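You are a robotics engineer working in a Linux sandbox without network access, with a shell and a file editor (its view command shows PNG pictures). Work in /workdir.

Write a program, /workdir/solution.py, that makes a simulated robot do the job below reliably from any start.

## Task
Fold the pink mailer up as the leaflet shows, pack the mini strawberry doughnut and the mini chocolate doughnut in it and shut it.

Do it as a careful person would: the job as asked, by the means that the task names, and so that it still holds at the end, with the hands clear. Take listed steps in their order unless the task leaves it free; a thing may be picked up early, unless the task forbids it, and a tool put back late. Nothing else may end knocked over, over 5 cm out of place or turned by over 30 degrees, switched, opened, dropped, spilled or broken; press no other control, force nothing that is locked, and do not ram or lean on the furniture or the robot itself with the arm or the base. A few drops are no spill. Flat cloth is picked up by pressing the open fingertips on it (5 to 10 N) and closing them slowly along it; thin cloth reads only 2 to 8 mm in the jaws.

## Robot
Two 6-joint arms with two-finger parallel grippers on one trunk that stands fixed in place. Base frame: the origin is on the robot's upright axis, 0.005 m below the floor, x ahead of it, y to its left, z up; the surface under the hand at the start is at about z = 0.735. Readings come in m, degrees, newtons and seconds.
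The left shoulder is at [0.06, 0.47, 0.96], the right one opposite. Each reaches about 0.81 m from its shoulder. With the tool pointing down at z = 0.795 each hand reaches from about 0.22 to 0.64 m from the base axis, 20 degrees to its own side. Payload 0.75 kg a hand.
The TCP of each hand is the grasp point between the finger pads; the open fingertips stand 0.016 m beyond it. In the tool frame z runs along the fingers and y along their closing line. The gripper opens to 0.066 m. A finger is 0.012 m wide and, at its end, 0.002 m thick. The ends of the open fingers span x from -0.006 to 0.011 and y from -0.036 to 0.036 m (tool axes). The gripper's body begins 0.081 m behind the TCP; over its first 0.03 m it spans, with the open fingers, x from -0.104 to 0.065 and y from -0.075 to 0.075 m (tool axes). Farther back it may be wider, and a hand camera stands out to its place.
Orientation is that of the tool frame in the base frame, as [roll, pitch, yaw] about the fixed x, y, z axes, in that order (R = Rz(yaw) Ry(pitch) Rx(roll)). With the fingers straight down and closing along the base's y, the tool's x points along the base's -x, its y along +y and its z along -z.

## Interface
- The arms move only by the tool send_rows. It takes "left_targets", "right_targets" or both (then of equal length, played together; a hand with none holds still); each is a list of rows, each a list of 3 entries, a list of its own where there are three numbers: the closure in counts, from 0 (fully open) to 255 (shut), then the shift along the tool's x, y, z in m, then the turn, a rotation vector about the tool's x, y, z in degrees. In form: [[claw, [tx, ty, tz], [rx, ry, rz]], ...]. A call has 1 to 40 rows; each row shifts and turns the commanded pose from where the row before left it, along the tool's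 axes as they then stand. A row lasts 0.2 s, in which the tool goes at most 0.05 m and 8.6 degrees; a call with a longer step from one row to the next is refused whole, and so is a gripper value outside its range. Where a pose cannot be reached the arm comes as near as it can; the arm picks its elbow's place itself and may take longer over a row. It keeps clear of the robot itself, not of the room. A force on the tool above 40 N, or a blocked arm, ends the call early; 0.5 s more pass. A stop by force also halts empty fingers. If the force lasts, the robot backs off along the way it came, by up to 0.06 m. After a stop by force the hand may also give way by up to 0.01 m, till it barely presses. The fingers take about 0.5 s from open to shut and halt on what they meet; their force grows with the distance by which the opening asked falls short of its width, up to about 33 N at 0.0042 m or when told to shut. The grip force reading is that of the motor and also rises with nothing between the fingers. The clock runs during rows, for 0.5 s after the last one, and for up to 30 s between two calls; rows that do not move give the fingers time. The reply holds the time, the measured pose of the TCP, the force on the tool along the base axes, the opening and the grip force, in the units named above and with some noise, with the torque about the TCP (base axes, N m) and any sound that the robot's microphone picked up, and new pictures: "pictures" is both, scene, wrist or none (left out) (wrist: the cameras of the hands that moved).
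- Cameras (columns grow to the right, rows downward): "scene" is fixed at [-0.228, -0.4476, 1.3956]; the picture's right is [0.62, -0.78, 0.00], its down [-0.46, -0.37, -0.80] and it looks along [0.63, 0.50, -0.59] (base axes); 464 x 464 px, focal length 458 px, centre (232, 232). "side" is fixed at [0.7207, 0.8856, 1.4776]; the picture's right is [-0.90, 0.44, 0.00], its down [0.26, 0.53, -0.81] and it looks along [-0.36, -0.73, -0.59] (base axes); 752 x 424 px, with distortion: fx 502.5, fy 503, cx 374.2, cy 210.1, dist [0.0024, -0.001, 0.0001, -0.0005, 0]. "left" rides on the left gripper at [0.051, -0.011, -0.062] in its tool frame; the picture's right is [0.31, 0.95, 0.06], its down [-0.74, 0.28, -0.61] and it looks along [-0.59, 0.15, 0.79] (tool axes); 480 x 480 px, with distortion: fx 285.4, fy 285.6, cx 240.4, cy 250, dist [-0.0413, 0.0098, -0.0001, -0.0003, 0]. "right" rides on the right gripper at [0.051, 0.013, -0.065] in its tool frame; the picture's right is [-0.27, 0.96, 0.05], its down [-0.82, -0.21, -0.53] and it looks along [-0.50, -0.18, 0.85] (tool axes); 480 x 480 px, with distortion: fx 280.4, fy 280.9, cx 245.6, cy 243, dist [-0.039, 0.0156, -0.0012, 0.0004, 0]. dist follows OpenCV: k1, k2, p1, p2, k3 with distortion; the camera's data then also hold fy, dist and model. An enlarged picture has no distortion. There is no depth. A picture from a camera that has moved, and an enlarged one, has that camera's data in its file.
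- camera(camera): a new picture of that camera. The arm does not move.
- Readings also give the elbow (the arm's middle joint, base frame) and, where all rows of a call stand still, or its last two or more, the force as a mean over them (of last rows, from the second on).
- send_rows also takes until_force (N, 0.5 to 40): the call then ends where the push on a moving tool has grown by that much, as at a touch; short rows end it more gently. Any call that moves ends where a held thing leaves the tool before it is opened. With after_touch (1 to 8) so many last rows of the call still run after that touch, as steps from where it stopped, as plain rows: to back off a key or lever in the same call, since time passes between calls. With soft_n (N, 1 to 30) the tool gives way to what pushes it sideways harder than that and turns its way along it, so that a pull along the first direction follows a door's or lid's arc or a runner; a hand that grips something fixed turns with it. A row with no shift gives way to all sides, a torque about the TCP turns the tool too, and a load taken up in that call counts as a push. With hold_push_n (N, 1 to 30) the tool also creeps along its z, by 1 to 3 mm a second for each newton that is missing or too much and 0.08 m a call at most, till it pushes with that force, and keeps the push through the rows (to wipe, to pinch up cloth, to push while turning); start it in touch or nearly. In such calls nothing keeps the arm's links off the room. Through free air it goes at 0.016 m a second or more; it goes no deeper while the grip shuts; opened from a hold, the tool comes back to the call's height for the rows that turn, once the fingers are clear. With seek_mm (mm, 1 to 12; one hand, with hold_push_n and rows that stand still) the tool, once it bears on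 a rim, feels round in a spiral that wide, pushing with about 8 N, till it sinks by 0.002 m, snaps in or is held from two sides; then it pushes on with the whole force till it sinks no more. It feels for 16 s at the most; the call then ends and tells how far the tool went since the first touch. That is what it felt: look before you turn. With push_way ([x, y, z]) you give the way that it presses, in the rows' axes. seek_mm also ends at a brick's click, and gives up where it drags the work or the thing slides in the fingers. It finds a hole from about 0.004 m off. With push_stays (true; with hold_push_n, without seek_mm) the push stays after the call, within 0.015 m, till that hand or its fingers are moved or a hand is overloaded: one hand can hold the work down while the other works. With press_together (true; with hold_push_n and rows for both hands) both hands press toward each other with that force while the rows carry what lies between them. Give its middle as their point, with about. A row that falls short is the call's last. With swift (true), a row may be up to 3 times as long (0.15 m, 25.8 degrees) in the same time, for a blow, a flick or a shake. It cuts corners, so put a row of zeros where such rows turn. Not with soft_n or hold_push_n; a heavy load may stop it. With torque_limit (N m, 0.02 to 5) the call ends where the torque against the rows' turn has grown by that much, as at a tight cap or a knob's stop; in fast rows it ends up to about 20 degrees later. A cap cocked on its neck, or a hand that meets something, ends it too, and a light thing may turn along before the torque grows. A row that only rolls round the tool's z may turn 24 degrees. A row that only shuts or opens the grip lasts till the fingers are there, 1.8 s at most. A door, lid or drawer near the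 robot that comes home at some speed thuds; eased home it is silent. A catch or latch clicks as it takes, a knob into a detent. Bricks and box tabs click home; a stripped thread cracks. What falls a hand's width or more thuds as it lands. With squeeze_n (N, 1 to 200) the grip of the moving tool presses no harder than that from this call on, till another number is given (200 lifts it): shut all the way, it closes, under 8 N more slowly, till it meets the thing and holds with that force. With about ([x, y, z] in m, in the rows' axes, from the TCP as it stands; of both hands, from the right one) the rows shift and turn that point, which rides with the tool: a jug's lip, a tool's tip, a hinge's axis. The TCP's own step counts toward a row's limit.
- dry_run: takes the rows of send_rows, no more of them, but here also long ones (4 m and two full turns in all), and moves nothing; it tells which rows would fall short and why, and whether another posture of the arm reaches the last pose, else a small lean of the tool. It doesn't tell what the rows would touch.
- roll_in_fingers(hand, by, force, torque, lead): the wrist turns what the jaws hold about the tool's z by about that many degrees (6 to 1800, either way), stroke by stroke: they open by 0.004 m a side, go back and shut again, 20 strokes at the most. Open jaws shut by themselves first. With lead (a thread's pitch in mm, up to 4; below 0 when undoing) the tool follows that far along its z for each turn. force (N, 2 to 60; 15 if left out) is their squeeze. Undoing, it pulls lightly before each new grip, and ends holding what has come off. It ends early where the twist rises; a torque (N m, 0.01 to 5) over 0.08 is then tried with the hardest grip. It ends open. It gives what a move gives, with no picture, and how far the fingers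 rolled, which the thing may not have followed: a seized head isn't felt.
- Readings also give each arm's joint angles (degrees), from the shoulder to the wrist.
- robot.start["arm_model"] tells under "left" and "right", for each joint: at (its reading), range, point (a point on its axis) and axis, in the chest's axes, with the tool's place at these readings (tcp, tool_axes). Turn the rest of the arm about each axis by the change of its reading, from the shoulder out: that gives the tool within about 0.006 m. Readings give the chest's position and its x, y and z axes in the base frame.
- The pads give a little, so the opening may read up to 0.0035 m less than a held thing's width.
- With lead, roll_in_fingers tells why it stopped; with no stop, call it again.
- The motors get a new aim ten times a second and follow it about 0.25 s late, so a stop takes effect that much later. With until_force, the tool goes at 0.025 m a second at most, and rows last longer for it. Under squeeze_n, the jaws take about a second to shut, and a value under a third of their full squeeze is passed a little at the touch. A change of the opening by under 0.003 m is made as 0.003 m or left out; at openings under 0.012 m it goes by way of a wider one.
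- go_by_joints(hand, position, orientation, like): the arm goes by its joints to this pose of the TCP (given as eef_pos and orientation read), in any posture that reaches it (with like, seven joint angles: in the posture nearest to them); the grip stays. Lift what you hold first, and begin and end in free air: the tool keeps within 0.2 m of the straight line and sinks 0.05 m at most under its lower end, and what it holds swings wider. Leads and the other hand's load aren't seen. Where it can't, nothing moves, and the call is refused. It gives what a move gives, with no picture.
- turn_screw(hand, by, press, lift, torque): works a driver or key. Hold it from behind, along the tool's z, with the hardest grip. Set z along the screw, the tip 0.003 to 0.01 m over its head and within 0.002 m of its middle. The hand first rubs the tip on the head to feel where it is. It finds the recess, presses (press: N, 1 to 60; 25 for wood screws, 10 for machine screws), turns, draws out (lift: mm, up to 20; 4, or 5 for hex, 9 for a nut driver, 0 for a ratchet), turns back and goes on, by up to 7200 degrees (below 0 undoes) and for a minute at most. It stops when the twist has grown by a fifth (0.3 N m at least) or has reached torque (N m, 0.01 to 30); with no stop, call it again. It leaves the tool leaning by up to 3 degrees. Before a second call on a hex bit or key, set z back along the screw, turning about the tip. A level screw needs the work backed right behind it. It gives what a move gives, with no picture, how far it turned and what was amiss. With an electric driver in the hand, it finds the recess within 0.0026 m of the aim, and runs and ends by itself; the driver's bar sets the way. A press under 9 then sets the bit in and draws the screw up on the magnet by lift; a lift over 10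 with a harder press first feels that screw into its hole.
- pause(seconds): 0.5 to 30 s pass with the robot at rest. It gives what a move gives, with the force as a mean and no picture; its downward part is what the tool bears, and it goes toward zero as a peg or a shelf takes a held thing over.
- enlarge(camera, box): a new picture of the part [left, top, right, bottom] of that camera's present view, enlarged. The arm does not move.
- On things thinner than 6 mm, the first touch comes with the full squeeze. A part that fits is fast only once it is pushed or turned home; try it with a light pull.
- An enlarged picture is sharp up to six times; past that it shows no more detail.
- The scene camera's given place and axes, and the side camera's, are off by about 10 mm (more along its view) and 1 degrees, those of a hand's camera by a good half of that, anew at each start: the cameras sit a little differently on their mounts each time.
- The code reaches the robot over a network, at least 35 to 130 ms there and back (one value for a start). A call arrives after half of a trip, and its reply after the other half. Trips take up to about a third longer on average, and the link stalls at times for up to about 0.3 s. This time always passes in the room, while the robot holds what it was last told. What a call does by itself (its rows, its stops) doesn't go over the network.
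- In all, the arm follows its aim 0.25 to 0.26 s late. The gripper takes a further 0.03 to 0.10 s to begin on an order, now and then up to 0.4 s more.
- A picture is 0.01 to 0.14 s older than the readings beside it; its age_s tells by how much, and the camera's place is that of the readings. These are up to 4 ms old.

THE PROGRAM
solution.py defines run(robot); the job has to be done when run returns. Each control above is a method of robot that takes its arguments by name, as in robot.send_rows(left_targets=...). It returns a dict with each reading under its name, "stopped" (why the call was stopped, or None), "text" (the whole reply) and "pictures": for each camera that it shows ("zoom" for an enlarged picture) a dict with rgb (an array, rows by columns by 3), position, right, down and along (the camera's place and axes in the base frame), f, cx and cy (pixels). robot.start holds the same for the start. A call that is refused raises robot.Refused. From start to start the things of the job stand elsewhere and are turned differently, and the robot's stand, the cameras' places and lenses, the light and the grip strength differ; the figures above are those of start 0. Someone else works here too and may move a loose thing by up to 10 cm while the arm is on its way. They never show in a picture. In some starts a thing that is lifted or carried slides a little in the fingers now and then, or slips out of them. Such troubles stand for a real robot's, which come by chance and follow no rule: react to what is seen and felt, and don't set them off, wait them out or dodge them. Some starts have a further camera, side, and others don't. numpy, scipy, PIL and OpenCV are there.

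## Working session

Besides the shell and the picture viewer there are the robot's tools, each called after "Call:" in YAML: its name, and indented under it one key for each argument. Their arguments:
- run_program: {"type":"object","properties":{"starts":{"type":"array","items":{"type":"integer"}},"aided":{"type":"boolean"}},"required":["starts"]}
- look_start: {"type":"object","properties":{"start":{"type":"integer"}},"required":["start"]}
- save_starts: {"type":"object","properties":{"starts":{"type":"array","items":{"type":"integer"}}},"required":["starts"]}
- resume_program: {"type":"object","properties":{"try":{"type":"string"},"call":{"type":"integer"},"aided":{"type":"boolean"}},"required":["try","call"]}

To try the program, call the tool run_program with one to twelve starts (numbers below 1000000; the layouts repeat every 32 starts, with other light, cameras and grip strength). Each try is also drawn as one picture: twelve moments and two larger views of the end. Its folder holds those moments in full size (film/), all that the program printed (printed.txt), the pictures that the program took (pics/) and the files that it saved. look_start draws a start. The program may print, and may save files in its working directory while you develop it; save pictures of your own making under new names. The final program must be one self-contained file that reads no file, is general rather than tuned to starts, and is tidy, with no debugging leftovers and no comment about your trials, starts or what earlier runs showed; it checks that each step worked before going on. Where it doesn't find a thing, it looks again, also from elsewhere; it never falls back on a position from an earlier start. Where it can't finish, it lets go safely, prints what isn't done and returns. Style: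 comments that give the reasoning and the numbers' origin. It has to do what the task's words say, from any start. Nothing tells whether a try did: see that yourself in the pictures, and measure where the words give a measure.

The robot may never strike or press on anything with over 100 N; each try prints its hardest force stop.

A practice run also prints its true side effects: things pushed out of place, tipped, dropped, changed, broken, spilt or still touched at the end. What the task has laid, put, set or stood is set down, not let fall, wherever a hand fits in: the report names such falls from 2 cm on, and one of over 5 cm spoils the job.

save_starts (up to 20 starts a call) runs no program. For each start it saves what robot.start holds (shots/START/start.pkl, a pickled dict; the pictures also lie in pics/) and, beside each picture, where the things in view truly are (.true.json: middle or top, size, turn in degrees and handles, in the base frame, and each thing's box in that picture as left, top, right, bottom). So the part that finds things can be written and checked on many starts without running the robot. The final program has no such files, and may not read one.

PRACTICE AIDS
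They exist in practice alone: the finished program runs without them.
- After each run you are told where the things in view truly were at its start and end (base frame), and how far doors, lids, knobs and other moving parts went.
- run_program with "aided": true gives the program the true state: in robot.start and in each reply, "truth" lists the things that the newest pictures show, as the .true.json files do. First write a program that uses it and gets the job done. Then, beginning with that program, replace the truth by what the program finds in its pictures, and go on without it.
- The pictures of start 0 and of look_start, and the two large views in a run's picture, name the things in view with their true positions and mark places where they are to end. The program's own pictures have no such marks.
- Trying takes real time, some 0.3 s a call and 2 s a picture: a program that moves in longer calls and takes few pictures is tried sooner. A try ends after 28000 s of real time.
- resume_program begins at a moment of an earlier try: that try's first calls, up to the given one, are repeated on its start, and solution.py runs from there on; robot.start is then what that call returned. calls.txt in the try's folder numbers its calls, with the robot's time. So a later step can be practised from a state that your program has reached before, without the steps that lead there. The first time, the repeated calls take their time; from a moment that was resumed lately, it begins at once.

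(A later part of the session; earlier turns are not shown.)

```bash
cd /workdir && ls
```

```text
dev
keep
pics
runs
shots
solution.py
src
start0
```

```bash
cd /workdir && cat src/a_geom.py src/b_arm.py
```

```text
"""Folds the pink mailer, packs the two doughnuts and shuts the lid.

Lengths are in mm and angles in degrees (joint angles in radians) unless a name says otherwise.
"""
import re
from collections import namedtuple

import cv2
import numpy as np
from scipy.ndimage import gaussian_filter1d, map_coordinates
from scipy.optimize import least_squares
from scipy.spatial.transform import Rotation

X, Y, Z = np.eye(3)
NO_FORCE = (0, 0, 0)


class Trouble(Exception):
    """A step cannot be done, or did not work."""


def vec(*values):
    return np.array(values, float)


def unit(v):
    return np.asarray(v, float) / np.linalg.norm(v)


def turn(axis, degrees):
    return spin(axis, np.radians(degrees))


def spin(axis, radians):
    x, y, z = axis
    k = np.array([[0, -z, y], [z, 0, -x], [-y, x, 0]], float)
    return np.eye(3) + np.sin(radians) * k + (1 - np.cos(radians)) * k @ k


def turn_between(r0, r1):
    """Rotation vector (degrees, in r0's axes) that leads from r0 to r1."""
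    return Rotation.from_matrix(r0.T @ r1).as_rotvec(degrees=True)


class Pose:
    """A rigid motion; calling it moves points."""

    def __init__(self, p=(0, 0, 0), r=np.eye(3)):
        self.p, self.r = np.asarray(p, float), r

    def __call__(self, points):
        return np.asarray(points, float) @ self.r.T + self.p

    def __mul__(self, other):
        return Pose(self(other.p), self.r @ other.r)

    def inverse(self):
        return Pose(-self.p @ self.r, self.r.T)


def aim(azimuth, dip, roll=0, lean=0):
    """Tool orientation that points along `azimuth`, `dip` below the level.

    At roll 0 the jaws close level and the hand camera hangs below. `lean` then tips
    the whole hand toward -x.
    """
    level = np.column_stack([-Z, Y, X])
    return turn(Y, -lean) @ turn(Z, azimuth) @ turn(Y, dip) @ level @ turn(Z, roll)


# ---------------------------------------------------------------- arms

# Link sizes, from robot.start["arm_model"].
UPPER_ARM = vec(59.55, 0, 300)
FOREARM, WRIST_TO_TCP = 300.0, 200.0
ELBOW_STRAIGHT = np.arctan2(UPPER_ARM[0], UPPER_ARM[2])
# The joints' ranges, less a margin for the offsets that commands are given.
Q_LOW = np.radians([-170, -100, 15, -170, -100, -170])
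Q_HIGH = np.radians([170, 68, 175, 170, 123, 170])
FINGERTIP = vec(2.1, 0, 16)  # the middle between the finger ends, in the tool frame
OPEN = 66.0
# The joints give way like springs (N mm per radian), so a force is had by aiming beyond.
JOINT_STIFFNESS = 1e3 * vec(100, 265, 227, 25, 80, 10)

Step = namedtuple("Step", "q width force")


class Arm:
    """Kinematics of one arm, its errors, and what it was last told."""

    def __init__(self, name, reading):
        self.name = name
        self.side = 1 if name == "left" else -1
        self.shoulder = vec(60, 470 * self.side, 960.2)
        self.q_error = np.zeros(6)  # true joint angles less the read ones
        self.base_error = np.zeros(3)
        self.now = Step(self.read(reading), 1e3 * reading[name + "_width"], np.zeros(3))
        self.command = self.now.q
        self.last_moved = self.now.q
        self.heading = np.zeros(6)  # the way in which each joint last moved

    def links(self, q):
        """The pose of each link at its joint, then that of the TCP."""
        waist = Pose(self.shoulder, spin(Z, q[0]))
        upper = waist * Pose(r=spin(Y, q[1]))
        elbow = upper * Pose(UPPER_ARM, spin(Y, q[2]))
        forearm = elbow * Pose(FOREARM * Z, spin(Z, q[3]))
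        wrist = forearm * Pose(r=spin(Y, q[4]))
        flange = wrist * Pose(r=spin(Z, q[5]))
        return waist, upper, elbow, forearm, wrist, flange, flange * Pose(WRIST_TO_TCP * Z)

    def tcp(self, q):
        return self.links(q)[-1]

    def inverse(self, tcp, flipped=False):
        """Joint angles for a TCP pose, with the wrist bent the usual way or flipped."""
        w = tcp.p - WRIST_TO_TCP * tcp.r[:, 2] - self.shoulder
        upper = np.linalg.norm(UPPER_ARM)
        far = min(np.linalg.norm(w), upper + FOREARM - 0.01)
        slope = np.arctan2(np.hypot(w[0], w[1]), w[2])
        q0 = np.arctan2(w[1], w[0])
        q1 = slope - np.arccos((upper**2 + far**2 - FOREARM**2) / (2 * upper * far)) - ELBOW_STRAIGHT
        q2 = slope + np.arccos((FOREARM**2 + far**2 - upper**2) / (2 * FOREARM * far)) - q1
        m = (spin(Z, q0) @ spin(Y, q1 + q2)).T @ tcp.r
        q3, q4, q5 = np.arctan2(m[1, 2], m[0, 2]), np.arccos(min(m[2, 2], 1)), np.arctan2(m[2, 1], -m[2, 0])
        if flipped:
            q3, q4, q5 = q3 - np.copysign(np.pi, q3), -q4, q5 - np.copysign(np.pi, q5)
        return vec(q0, q1, q2, q3, q4, q5)

    def read(self, reading):
        """Joint angles of a reading; the pose is given with more digits than the angles are."""
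        r = Rotation.from_euler("xyz", reading[self.name + "_orientation"], degrees=True).as_matrix()
        tcp = Pose(1e3 * np.array(reading[self.name + "_eef_pos"]), r)
        return self.inverse(tcp, flipped=reading[self.name + "_joint angles"][5] < 0)

    def as_read(self, q):
        d, m = np.degrees(q), -self.side
        return [m * d[0], d[1], 0.0, d[2], m * d[3], d[4], m * d[5]]

    def true_tcp(self, q):
        return Pose(self.base_error) * self.tcp(q + self.q_error)

    def tip(self, q):
        """Where the fingertips truly are when the joints read q."""
        return self.true_tcp(q) * Pose(FINGERTIP)

    def solve(self, tip, flipped=False):
        tcp = Pose(-self.base_error) * tip * Pose(-FINGERTIP)
        q = self.inverse(tcp, flipped) - self.q_error
        if (q < Q_LOW).any() or (q > Q_HIGH).any():
            raise Trouble(f"the {self.name} hand cannot reach {tip.p.round()} (joints {np.degrees(q).round()})")
        return q

    def joint_torques(self, links, point, force, joints=6):
        axes = (Z, Y, Y, Z, Y, Z)
        return vec(*[np.cross(point - link.p, force) @ link.r @ axis * (j < joints)
                     for j, (link, axis) in enumerate(zip(links, axes))])

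    def aim_for(self, step):
        """The joint command under which the arm comes to rest at step.q, pushing with step.force."""
        q, links = step.q, self.links(step.q)
        # Each link's mass (kg) and its centre; they give the sag and the load-dependent friction.
        masses = ((1, 0.79, (20, 0, 226)), (2, 0.32, (0, 0, 106)), (3, 0.41, (0, 0, -49)),
                  (4, 0.2, (0, 0, 70)), (5, 0.6, (-25, 0, 110)))
        weight = 1e-3 * sum(self.joint_torques(links, links[k](c), -9.81 * m * Z, k + 1) for k, m, c in masses)
        sag = vec(0, 0.172, 0.15, 0.5, 0, 0) * weight
        friction = vec(0.17, 0.55 + 0.068 * abs(weight[1]), 0.45, 0.24, 0.26, 0.2)
        change = q - self.last_moved
        moves = (np.abs(change) > 1e-3) | (change * self.heading > 0)
        self.heading = np.where(moves, np.sign(change), self.heading)
        self.last_moved = np.where(moves, q, self.last_moved)
        push = self.joint_torques(links, links[-1](FINGERTIP), step.force) / JOINT_STIFFNESS
        return q + np.radians(friction * self.heading - sag) + push

    def row(self, step):
        """The row that leads from the last command to this step."""
        before = self.tcp(self.command)
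        self.command, self.now = self.aim_for(step), step
        after = self.tcp(self.command)
        closure = float(np.clip(255 * (1 - step.width / OPEN), 0, 255))
        return [closure, (1e-3 * (after.p - before.p) @ before.r).tolist(), turn_between(before.r, after.r).tolist()]


class Rig:
    """Plays joint paths on the robot."""

    def __init__(self, robot):
        self.robot = robot
        self.reading = robot.start
        self.arms = {1: Arm("left", robot.start), -1: Arm("right", robot.start)}

    def sync(self, arm):
        """Rows are relative and their errors add up; an absolute move makes the command known again."""
        tcp = arm.tcp(arm.command)
        self.reading = self.robot.go_by_joints(
            hand=arm.name, position=(1e-3 * tcp.p).tolist(), like=arm.as_read(arm.command),
            orientation=Rotation.from_matrix(tcp.r).as_euler("xyz", degrees=True).tolist())

    def play(self, paths, **options):
        """paths: {arm: steps}. One more row at the end lets the joints arrive."""
        done, count = 0, 1 + max(len(path) for path in paths.values())
        while done < count:
            batch = range(done, min(done + 40, count))
            rows = {arm.name + "_targets": [arm.row(path[min(i, len(path) - 1)]) for i in batch]
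                    for arm, path in paths.items()}
            self.reading = self.robot.send_rows(**rows, **options)
            text, stopped = self.reading["text"], self.reading["stopped"]
            if not stopped and "out of reach" not in text:
                done = batch.stop
                continue
            for arm in paths:
                arm.command = arm.read(self.reading)
                arm.now = Step(arm.command, arm.now.width, np.zeros(3))
                self.sync(arm)
            # Card that brushes both fingers counts as held, so it may "leave the tool" harmlessly.
            row = re.search(r"stopped in row (\d+).*left the tool", text)
            if not row:
                raise Trouble(f"a move was cut short: {stopped or 'out of reach'}")
            done += int(row.group(1))

    def width(self, arm):
        return 1e3 * self.reading[arm.name + "_width"]


class To(namedtuple("To", "p r width force finger", defaults=(None, None, None, None, 0))):
    """A waypoint; what is left out stays as it is.

    p is the middle between the fingertips, or with finger = +1 or -1 the end of the pad
    on that side of the tool's y. force is what the hand is to push with.
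    """


class Hand:
    """An arm as seen from a frame on the table.

    With mirror = -1 the frame's y is turned round, so that a move written for the left
    side of the mailer serves the right side too.
    """

    def __init__(self, rig, arm, frame, mirror):
        self.rig, self.arm, self.frame = rig, arm, frame
        self.flip = np.diag([1.0, mirror, 1.0])

    def to_base(self, p, r):
        return self.frame() * Pose(self.flip @ p, self.flip @ r @ self.flip)

    def from_base(self, pose):
        local = self.frame().inverse() * pose
        return Pose(self.flip @ local.p, self.flip @ local.r @ self.flip)

    def pose(self):
        return self.from_base(self.arm.tip(self.arm.now.q))

    def measured(self):
        return self.from_base(self.arm.tip(self.arm.read(self.rig.reading)))

    def path(self, ways, pace):
        """Steps along straight lines through the waypoints, `pace` mm a row at most."""
        last, here, steps = self.arm.now, self.pose(), []
        for way in ways:
            r = here.r if way.r is None else way.r
            width = last.width if way.width is None else way.width
            p = here.p if way.p is None else vec(*way.p) - r[:, 1] * way.finger * width / 2
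            force = last.force if way.force is None else self.frame().r @ self.flip @ way.force
            swing = turn_between(here.r, r)
            count = int(np.ceil(max(1, np.linalg.norm(p - here.p) / pace, np.linalg.norm(swing) / 5,
                                    np.linalg.norm(force - last.force) / 6,
                                    abs(way.finger * (width - last.width)) / 6)))
            q = last.q
            for t in np.arange(1, count + 1) / count:
                between = here.r @ Rotation.from_rotvec(t * swing, degrees=True).as_matrix()
                q, before = self.arm.solve(self.to_base(here.p + t * (p - here.p), between), q[4] < 0), q
                if np.abs(q - before).max() > 1.0:
                    raise Trouble(f"the {self.arm.name} wrist would have to flip over")
                steps.append(Step(q, last.width + t * (width - last.width), last.force + t * (force - last.force)))
            last, here = steps[-1], Pose(p, r)
        return steps

    def move(self, *ways, pace=8, dwell=0.0, **options):
        steps = self.path(ways, pace)
        self.rig.play({self.arm: steps + steps[-1:] * round(dwell / 0.2)}, **options)

    def travel(self, way, flipped=False):
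        """Goes through free air by the joints, which keeps clear of the wrist's singular pose."""
        start = self.arm.now
        width = start.width if way.width is None else way.width
        tip = self.to_base(vec(*way.p) - way.r[:, 1] * way.finger * width / 2, way.r)
        goal = self.arm.solve(tip, flipped)
        if flipped != (start.q[4] < 0):
            self.arm.row(Step(goal, start.width, np.zeros(3)))
            self.rig.sync(self.arm)
            self.move(To(width=width))
            return
        count = 1 + int(np.abs(goal - start.q).max() / np.radians(10))
        while True:
            qs = np.linspace(start.q, goal, count + 1)
            tcps = [self.arm.tcp(q) for q in qs]
            if all(np.linalg.norm(b.p - a.p) < 25 and np.linalg.norm(turn_between(a.r, b.r)) < 5.5
                   for a, b in zip(tcps, tcps[1:])):
                break
            count += 1 + count // 8
        self.rig.play({self.arm: [Step(q, width, np.zeros(3)) for q in qs[1:]]})
        self.rig.sync(self.arm)

    def shift(self, offset, **options):
        self.move(To(force=NO_FORCE), To(self.pose().p + offset), **options)

    def width(self):
        return self.rig.width(self.arm)
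```

```bash
cd /workdir && cat src/c_mailer.py src/e_job.py
```

```text
# ---------------------------------------------------------------- the mailer

# The mailer's frame lies on the table under the middle of its floor: u points to the lid,
# v to the left. The sizes were measured on rectified pictures of the flat blank.
CARD = 2.7
FLOOR_U, FLOOR_V = 47.4, 93.2
EAR_V, EAR_END = 89.85, 133.7
TOP_V, INNER_V, INNER_END = 164.3, 171.15, 240.7
LID_U, FLAP_U, FLAP_END, WING_V = 118.5, 210.0, 275.8, 82.0

Panel = namedtuple("Panel", "parent pivot axis outline")


def both_halves(half):
    return half + [(u, -v) for u, v in half[::-1] if v]


def make_panels():
    """Panels by name, parents first. Names of paired panels carry their side, +1 for the left."""
    panels = {
        "floor": Panel(None, (0, 0), Z, both_halves([(-FLOOR_U, FLOOR_V), (FLOOR_U, FLOOR_V)])),
        "front": Panel("floor", (-FLOOR_U, 0), Y, both_halves(
            [(-107.5, 0), (-109.1, 5.8), (-113, 9.6), (-118.4, 11.2), (-118.4, EAR_V), (-FLOOR_U, EAR_V)])),
        "back": Panel("floor", (FLOOR_U, 0), -Y, both_halves([(FLOOR_U, EAR_V), (LID_U, EAR_V)])),
        "lid": Panel("back", (LID_U, 0), -Y, both_halves([(LID_U, WING_V), (FLAP_U, WING_V)])),
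        "flap": Panel("lid", (FLAP_U, 0), -Y, both_halves(
            [(FLAP_U, 78), (253.5, 77.9), (261.2, 76.4), (268.5, 72), (274, 64), (FLAP_END, 55)])),
    }
    ear = [(50.9, EAR_V), (50.9, 129.3), (55, EAR_END), (100.7, EAR_END), (115.4, 108.8), (116.5, EAR_V)]
    wing = [(122, WING_V), (122.8, 93), (126, 103.5), (130, 111), (139.5, 124.7), (148, 134),
            (160.3, 144.5), (181.8, 144.6), (204.8, WING_V)]
    inner = [(-45, INNER_V), (-42, INNER_END), (-10.4, INNER_END), (-8.1, 243.8),
             (8.1, 243.8), (10.4, INNER_END), (42, INNER_END), (45, INNER_V)]
    for side in (1, -1):
        for name, parent, hinge, outline in (
                ("front ear", "front", EAR_V, [(-u, v) for u, v in ear]),
                ("back ear", "back", EAR_V, ear),
                ("wing", "lid", WING_V, wing),
                ("outer", "floor", FLOOR_V, [(-49.2, FLOOR_V), (-49.2, TOP_V), (49.2, TOP_V), (49.2, FLOOR_V)]),
                ("top", ("outer", side), TOP_V, [(-45, TOP_V), (-45, INNER_V), (45, INNER_V), (45, TOP_V)]),
                ("inner", ("top", side), INNER_V, inner)):
            panels[name, side] = Panel(parent, (0, side * hinge), side * X, [(u, side * v) for u, v in outline])
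    return panels


PANELS = make_panels()


def crease(name, angle):
    """The motion of a panel against its parent; creases turn about the middle of the card."""
    panel = PANELS[name]
    pivot, r = vec(*panel.pivot, CARD / 2), turn(panel.axis, angle)
    return Pose(pivot - r @ pivot, r)


class Mailer:
    """Where the mailer lies and how far each crease is folded."""

    def __init__(self, centre, yaw):
        self.centre, self.yaw = vec(*centre), yaw
        self.angles = dict.fromkeys(PANELS, 0.0)

    def frame(self):
        return Pose(self.centre, turn(Z, self.yaw))

    def panel_poses(self):
        """For each panel, the motion from its place in the flat blank to the base frame."""
        poses = {None: self.frame()}
        for name, panel in PANELS.items():
            poses[name] = poses[panel.parent] * crease(name, self.angles[name])
        del poses[None]
        return poses


class Job:
    def hands(self, side):
        """The hand on that side of the mailer and the other one, seen as if it were the left side."""
        return [Hand(self.rig, self.rig.arms[s], self.mailer.frame, side) for s in (side, -side)]

    def hold(self, hand, u, v, r, width=0, force=14):
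        z = CARD + 5 * abs(r[2, 0]) + 1.5 * abs(r[2, 1])
        hand.move(To((u, v, z + 15), r, width))
        hand.move(To((u, v, z)), To(force=(0, 0, -force)), pace=3)

    def lift_edge(self, hand, fold, edge, out, r, width, finger, top, push=5):
        edge, out = vec(*edge, 0), vec(*out, 0)
        hand.move(To(edge + 8 * out + 8 * Z, r, width, NO_FORCE, finger))
        bite = edge - 2 * out
        hand.move(To(edge + 5 * out, force=-2 * Z, finger=finger), To(edge + out, finger=finger),
                  To(bite, force=-push * out - 2 * Z, finger=finger), To(), To(),
                  *[To(fold(a)(bite), force=fold(a).r @ (-push * out), finger=finger)
                    for a in range(7, top + 1, 7)], pace=12)
        self.note('lift', hand)
        hand.move(To(force=NO_FORCE), To(hand.pose().p + 25 * out + 12 * Z))
```

```bash
cd /workdir && cat dev/h2.py; echo -----; cat dev/h3.py; echo -----; cat dev/h4.py
```

```text
def G(wall,b,w=0,k=1,back=0,g=28):
    s=1 if wall=='back' else -1
    T=crease(wall,b); r=T.r@aim(-90-s*g,0,-s*90)
    return To(T((s*(FLOOR_U+58),79 if s>0 else 74,CARD/2))-back*r[:,2],r,w,-2*k*Z)
def park(h):
    p=h.pose(); h.move(To(force=NO_FORCE),To(p.p-p.r[:,2]*70),pace=15); p=h.pose(); sg=np.sign(p.p[1]) if abs(p.p[1])>100 else -np.sign(p.r[1,2])
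    h.move(To((min(p.p[0],20),sg*240,max(p.p[2],120))),pace=25)
def raise_wall(j,wall,side):
    near,far=j.hands(side); s=1 if wall=='back' else -1; ear=(wall+' ear',1)
    u,v,r=(-28,20,aim(35,55,-20)) if wall=='back' else (5,-10,aim(90,65,90))
    far.travel(To((u,v,90),r,0)); j.hold(far,u,v,r,0 if s>0 else 0)
    r=aim(-90,85,-90)
    if near.arm.now.q[4]<0: near.travel(To((s*80,240,120),r,30))
    near.travel(To((s*80,150,70),r,30,finger=1))
    j.lift_edge(near,lambda a:crease(ear,a),(s*80,EAR_END),(0,1),r,30,1,56); near.shift((0,80,70),pace=20); j.note('rest'); j.see()
    def W(b,v=88,k=1,z=0,rr=55):
        T=crease(wall,b); az=-90-(0 if s>0 else 15*max(0,1-b/60))
        return To(T((s*(FLOOR_U+rr),v,z)),aim(az,np.interp(b,(0,45,90),(28,20,22)),-s*(90-b*.65)),66,T.r@Z*min(b/8,2.6)*k,s)
    near.travel(W(0,205,z=70),flipped=True)
    near.move(W(0,145,z=12),pace=15); near.move(W(0,142,z=2),W(0,93,z=2),pace=5)
    near.move(W(10),W(20),W(30),pace=4)
    near.move(W(45),W(60),W(75)); j.note('up',near); j.mailer.angles[wall]=85
    g=G(wall,85); F=crease(wall,85).r@Z*2.5
    near.move(To(g.p,g.r,66,F,s),To(g.p,g.r,8,F,s)); near.move(g,dwell=.6); j.note('grip',near)
    far.shift((0,0,20)); far.move(To((u,-30,110)),pace=20); far.travel(To((-20,-240,130),aim(90,70,90)))
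def release(j,near,wall,b):
    near.move(To(width=40),dwell=.4); j.mailer.angles[wall]=b; park(near); j.note('rest'); j.see()
def overfold(j,near,wall,peak,b0=90,g=28):
    near.move(*[G(wall,b,g=g) for b in np.linspace(b0,peak,9)],dwell=6); j.note('over',near)
    near.move(*[G(wall,b,k=(b-80)/50,g=g) for b in np.linspace(peak,80,6)]); release(j,near,wall,78)
def walls(j,side):
    near,far=j.hands(side)
    raise_wall(j,'back',side)
    j.see(); keep=near.pose(); j.mailer.centre[:2]=380,0; j.mailer.yaw=0; near.move(To(keep.p,keep.r)); j.note('carried',near)
    near.move(*[G('back',b,k=(b-50)/35) for b in (75,62,50)]); release(j,near,'back',48)
    raise_wall(j,'front',side); overfold(j,near,'front',137)
    b=max(j.mailer.angles['back'],50)
    near.travel(G('back',b,50,0,150),flipped=True); near.move(G('back',b,50,0)); near.move(G('back',b),dwell=.8); j.note('grip',near); j.mailer.angles['back']=0
    overfold(j,near,'back',137,b); j.save('walls')
def hold_front(j,far):
    b=j.mailer.angles['front']
    H=lambda b,w,back=0,F=NO_FORCE:To(crease('front',b)((-FLOOR_U-52,-48,CARD/2))-back*aim(90,55,0,90-b)[:,2],aim(90,55,0,90-b),w,F)
    if far.arm.now.q[4]<0: far.travel(To((-60,-240,140),aim(90,55),40))
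    else: far.travel(To((-60,-200,140),aim(90,55),40))
    far.travel(H(b,40,70)); far.move(H(b,40)); far.move(H(b,0),dwell=.8); far.move(H(88,0,0,(0,0,-10))); j.note('held',far); j.see()
def ear(j,side,wall,peak=156):
    near,far=j.hands(side); s=1 if wall=='back' else -1; b=j.mailer.angles[wall]
    def E(a,k=1,d=35,off=0):
        T=crease(wall,b)*crease((wall+' ear',1),a); c=np.radians(a)
        return To(T((s*(FLOOR_U+14),EAR_V+d,-5*abs(np.cos(c))-1.3*np.sin(c)-off)),aim(-90+s*(5+a/10),38,-s*90),0,T.r@Z*1.6*k)
    e=E(0,0,70,12)
    near.travel(To(e.p+(0,70,70),e.r,0),flipped=True); near.move(e,E(0,0,50,10),pace=20); near.move(E(0,0,35,8),E(0,0))
    near.move(*[E(a) for a in np.linspace(10,90,7)],pace=6); j.note('ear',near)
    near.move(*[E(a) for a in np.linspace(100,peak,6)],pace=6,dwell=5); j.note('over',near)
    near.move(*[E(a,(a-90)/70) for a in np.linspace(peak,90,5)]); j.mailer.angles[wall+' ear',side]=88; park(near); j.note('rest'); j.see()
def ears(j,side):
    near,far=j.hands(side); hold_front(j,far); ear(j,side,'back'); ear(j,side,'front')
def exp(j):
    walls(j,1); ears(j,1); j.save('ears1')
def nut(j,side):
    px=j.rig.robot
    if px.mock: return vec(60,260,0)
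    j.truth(); P=[j.mailer.frame().inverse()(1e3*np.array(t['centre']))*(1,side,0) for n,t in px.T.items() if 'doughnut' in n]
    return max(P,key=lambda p:p[1])
def pick(j,near,p,r):
    near.travel(To(p+110*Z,r,66)); near.move(To(p+45*Z,r,66),pace=20); near.move(To(p+5*Z),pace=6); near.move(To(width=0),dwell=2,squeeze_n=3); j.note('picked',near)
def aside(j,side,to=(110,245,0)):
    near,far=j.hands(side); p=nut(j,side); to=vec(*to)
    pick(j,near,p,aim(-90,90,-90)); near.move(To(p+17*Z),To(to+17*Z),To(to+5*Z)); near.move(To(width=66),dwell=.6,squeeze_n=200); near.move(To(to+110*Z),pace=15)
    log('nut',p,nut(j,side))
-----
Tin=lambda o,t,i:crease(('outer',1),o)*crease(('top',1),t)*crease(('inner',1),i)
def roll(j,side,lean=18):
    near,far=j.hands(side); r=aim(-90,48,-90)
    near.travel(To((-10,262,110),r,0)); near.move(To((-10,258,20)),pace=20)
    held=far.pose(); T=Pose((0,-93,6),turn(X,5))*Pose((0,93,0))*held
    far.move(To(force=NO_FORCE),To(T.p,T.r),pace=3); j.note('tilt',far)
    near.move(To((-10,255,4)),To((-10,218,4)))
    far.move(To(held.p,held.r),To(force=(0,0,-10)),pace=3); j.note('down',far)
    def S(o,t,s,el,w=0,f=0):
        tt=min(.85*t,105); T=Tin(o,tt,t-tt)
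        return To(T((0,INNER_V+s,-1)),aim(-90,el,-90,lean*(o>50)),w,T.r@Z*f,-1)
    near.move(S(20,10,42,35),S(45,14,40,25),S(70,16,40,20,66,1)); j.note('up',near)
    near.move(S(90,20,40,20,66,1),S(90,45,40,25,66,2)); j.note('up',near)
    near.move(S(90,70,40,35,66,2),S(90,95,40,45,64,2)); j.note('up',near)
    near.move(S(90,112,42,55,58,2),S(90,130,46,68,50,2),pace=4); j.note('up',near)
    near.move(S(90,145,52,82,44,2),S(90,156,60,92,38,2),pace=4); j.note('up',near); j.save('rolled')
def pinch(j,side,lean=18):
    near,far=j.hands(side)
    near.move(To((0,95,12),aim(-90,92,-90,lean),34,NO_FORCE,1),pace=3)
    near.move(*[To((0,95,13),width=w,finger=1) for w in (28,24,20,16,12,9)],dwell=.4)
    near.move(To(width=0),dwell=1); j.note('pinch',near)
    near.move(To(r=aim(-90,104,-90,lean),force=(0,0,-6)),dwell=1); j.note('tilt',near)
    near.move(To(r=aim(-90,92,-90,lean),width=26,force=NO_FORCE),dwell=.6)
def seat(j,side):
    near,far=j.hands(side)
    near.shift(-near.pose().r[:,2]*85); j.note('out'); j.mailer.angles.update({(k,side):90 for k in('outer','top','inner')})
    near.travel(To((-8,76,100),aim(-90,32,-90,12),0)); near.move(To((-8,74,75)),pace=5)
    near.move(To(force=(0,0,-12)),dwell=3); j.note('press',near)
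    near.shift((0,10,20)); park(near); j.note('seated'); j.see()
def unhold(j,far):
    far.move(To(force=NO_FORCE),To(width=40),dwell=.6); park(far); j.note('free'); j.see()
-----
def pack(j,side,v,dip):
    near,far=j.hands(side); p=nut(j,side); r=aim(-90,90,-90,10)
    pick(j,near,p,r); near.move(To(p+85*Z),pace=10); r2=aim(-90,dip,-90,10); q=vec(3,v,0)
    near.move(To((5,110,88)),To(q+88*Z,r2),pace=12); near.move(To(q+(CARD+5+(90-dip)*.35)*Z),pace=5); j.note('in',near)
    near.move(To(width=min(66,near.width()+8)),dwell=.6,squeeze_n=200); near.shift(-r2[:,2]*90); near.move(To((0,240,130),r),pace=25); log('nut',nut(j,side))
def Tlid(b,l=0): return crease('back',b)*crease('lid',l)
def hold_lid(j,far):
    T=Tlid(j.mailer.angles['back'],j.mailer.angles['lid']); r=T.r@aim(90+50,0,90); p=T((197,-60,CARD/2))
    far.travel(To(p-r[:,2]*140,r,40),flipped=True); far.move(To(p),pace=12); far.move(To(width=0),dwell=.8); T=crease('back',4)*far.pose(); far.move(To(T.p,T.r)); j.note('lid held',far)
def wing(j,side,peak=163):
    near,far=j.hands(side); hold_lid(j,far); j.see(); L=Tlid(j.mailer.angles['back'],j.mailer.angles['lid'])
    def E(a,k=1,d=42,off=0):
        T=L*crease(('wing',1),a); c=np.radians(a)
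        return To(T((168,WING_V+d,-5*abs(np.cos(c))-1.3*np.sin(c)-off)),aim(-85+a/10,15,-90),0,T.r@Z*1.7*k)
    near.travel(E(0,0,130,14)); near.move(E(0,0,70,12),pace=20); near.move(E(0,0,42,10),E(0,0))
    near.move(*[E(a) for a in np.linspace(10,90,7)],pace=6); j.note('wing',near)
    near.move(*[E(a) for a in np.linspace(100,peak,6)],pace=6,dwell=5); j.note('over',near)
    near.move(*[E(a,(a-90)/70) for a in np.linspace(peak,90,5)]); j.mailer.angles['wing',side]=90; park(near)
    unhold(j,far)
def strip(j,far):
    r=aim(90,28,180); far.travel(To((0,-150,110),r,55)); far.move(To((0,-90,95))); far.move(To((0,-89,78.5)),To(force=(0,0,-12)),pace=3); j.note('strip',far); j.see()
def shut(j,side):
    near,far=j.hands(side); b0=j.mailer.angles['back']; l0=j.mailer.angles['lid']
    strip(j,far)
    def F(b,l,f,w=0,back=0,force=NO_FORCE):
        T=Tlid(b,l)*crease('flap',f); r=T.r@aim(-90+10,0,90); return To(T((FLAP_U+22,69,CARD/2))-back*r[:,2],r,w,force)
    near.travel(F(b0,l0,0,40,100)); near.move(F(b0,l0,0,40),pace=12); near.move(F(b0,l0,0),dwell=.8); j.note('flap',near)
    near.move(*[F(b0,l0,f) for f in np.linspace(10,98,8)]); j.note('folded',near); j.mailer.angles.update(back=0)
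    near.move(*[F(68,l,98) for l in np.linspace(l0+8,45,5)]); j.note('lid',near)
    near.move(*[F(68,l,98) for l in np.linspace(52,76,4)],pace=5); j.note('lid',near)
    near.move(F(76,76,98,force=-2*X),F(88,68,103,force=-3*X),pace=4,dwell=3); j.note('in',near)
    near.move(F(88,71,103,force=(-2,0,-5))); j.note('rim',near,zoom=1); j.save('tucked'); j.mailer.angles.update(back=86,lid=70,flap=100)
    far.shift((0,-10,20)); j.note('let go',near)
    def P(b,l,off=0,f=NO_FORCE): 
        T=Tlid(b,l); return To(T((FLAP_U-14,-10,-3-off)),aim(90,50,90),0,f)
    far.move(To((0,-120,150)),pace=20); far.travel(P(86,70,40)); far.move(P(86,70,5)); far.move(P(86,71,0,-2*Z),pace=3); j.note('touch',far)
    p=near.pose(); near.move(To(force=NO_FORCE),To(p.p+(-4,0,2),width=12),dwell=.6); near.shift(-p.r[:,2]*80); j.note('out',far)
    far.move(P(88,88,0,-2*Z),P(89,91,0,-4*Z),pace=4); j.note('down',far)
    strip(j,j.hands(-side)[1])
    far.move(P(90,92,0,(-3,0,-6)),dwell=6); j.note('pressed',far)
    far.shift((0,0,40)); park(far); j.note('up'); near.shift((0,10,20)); park(near); j.note('end',zoom=1)
```

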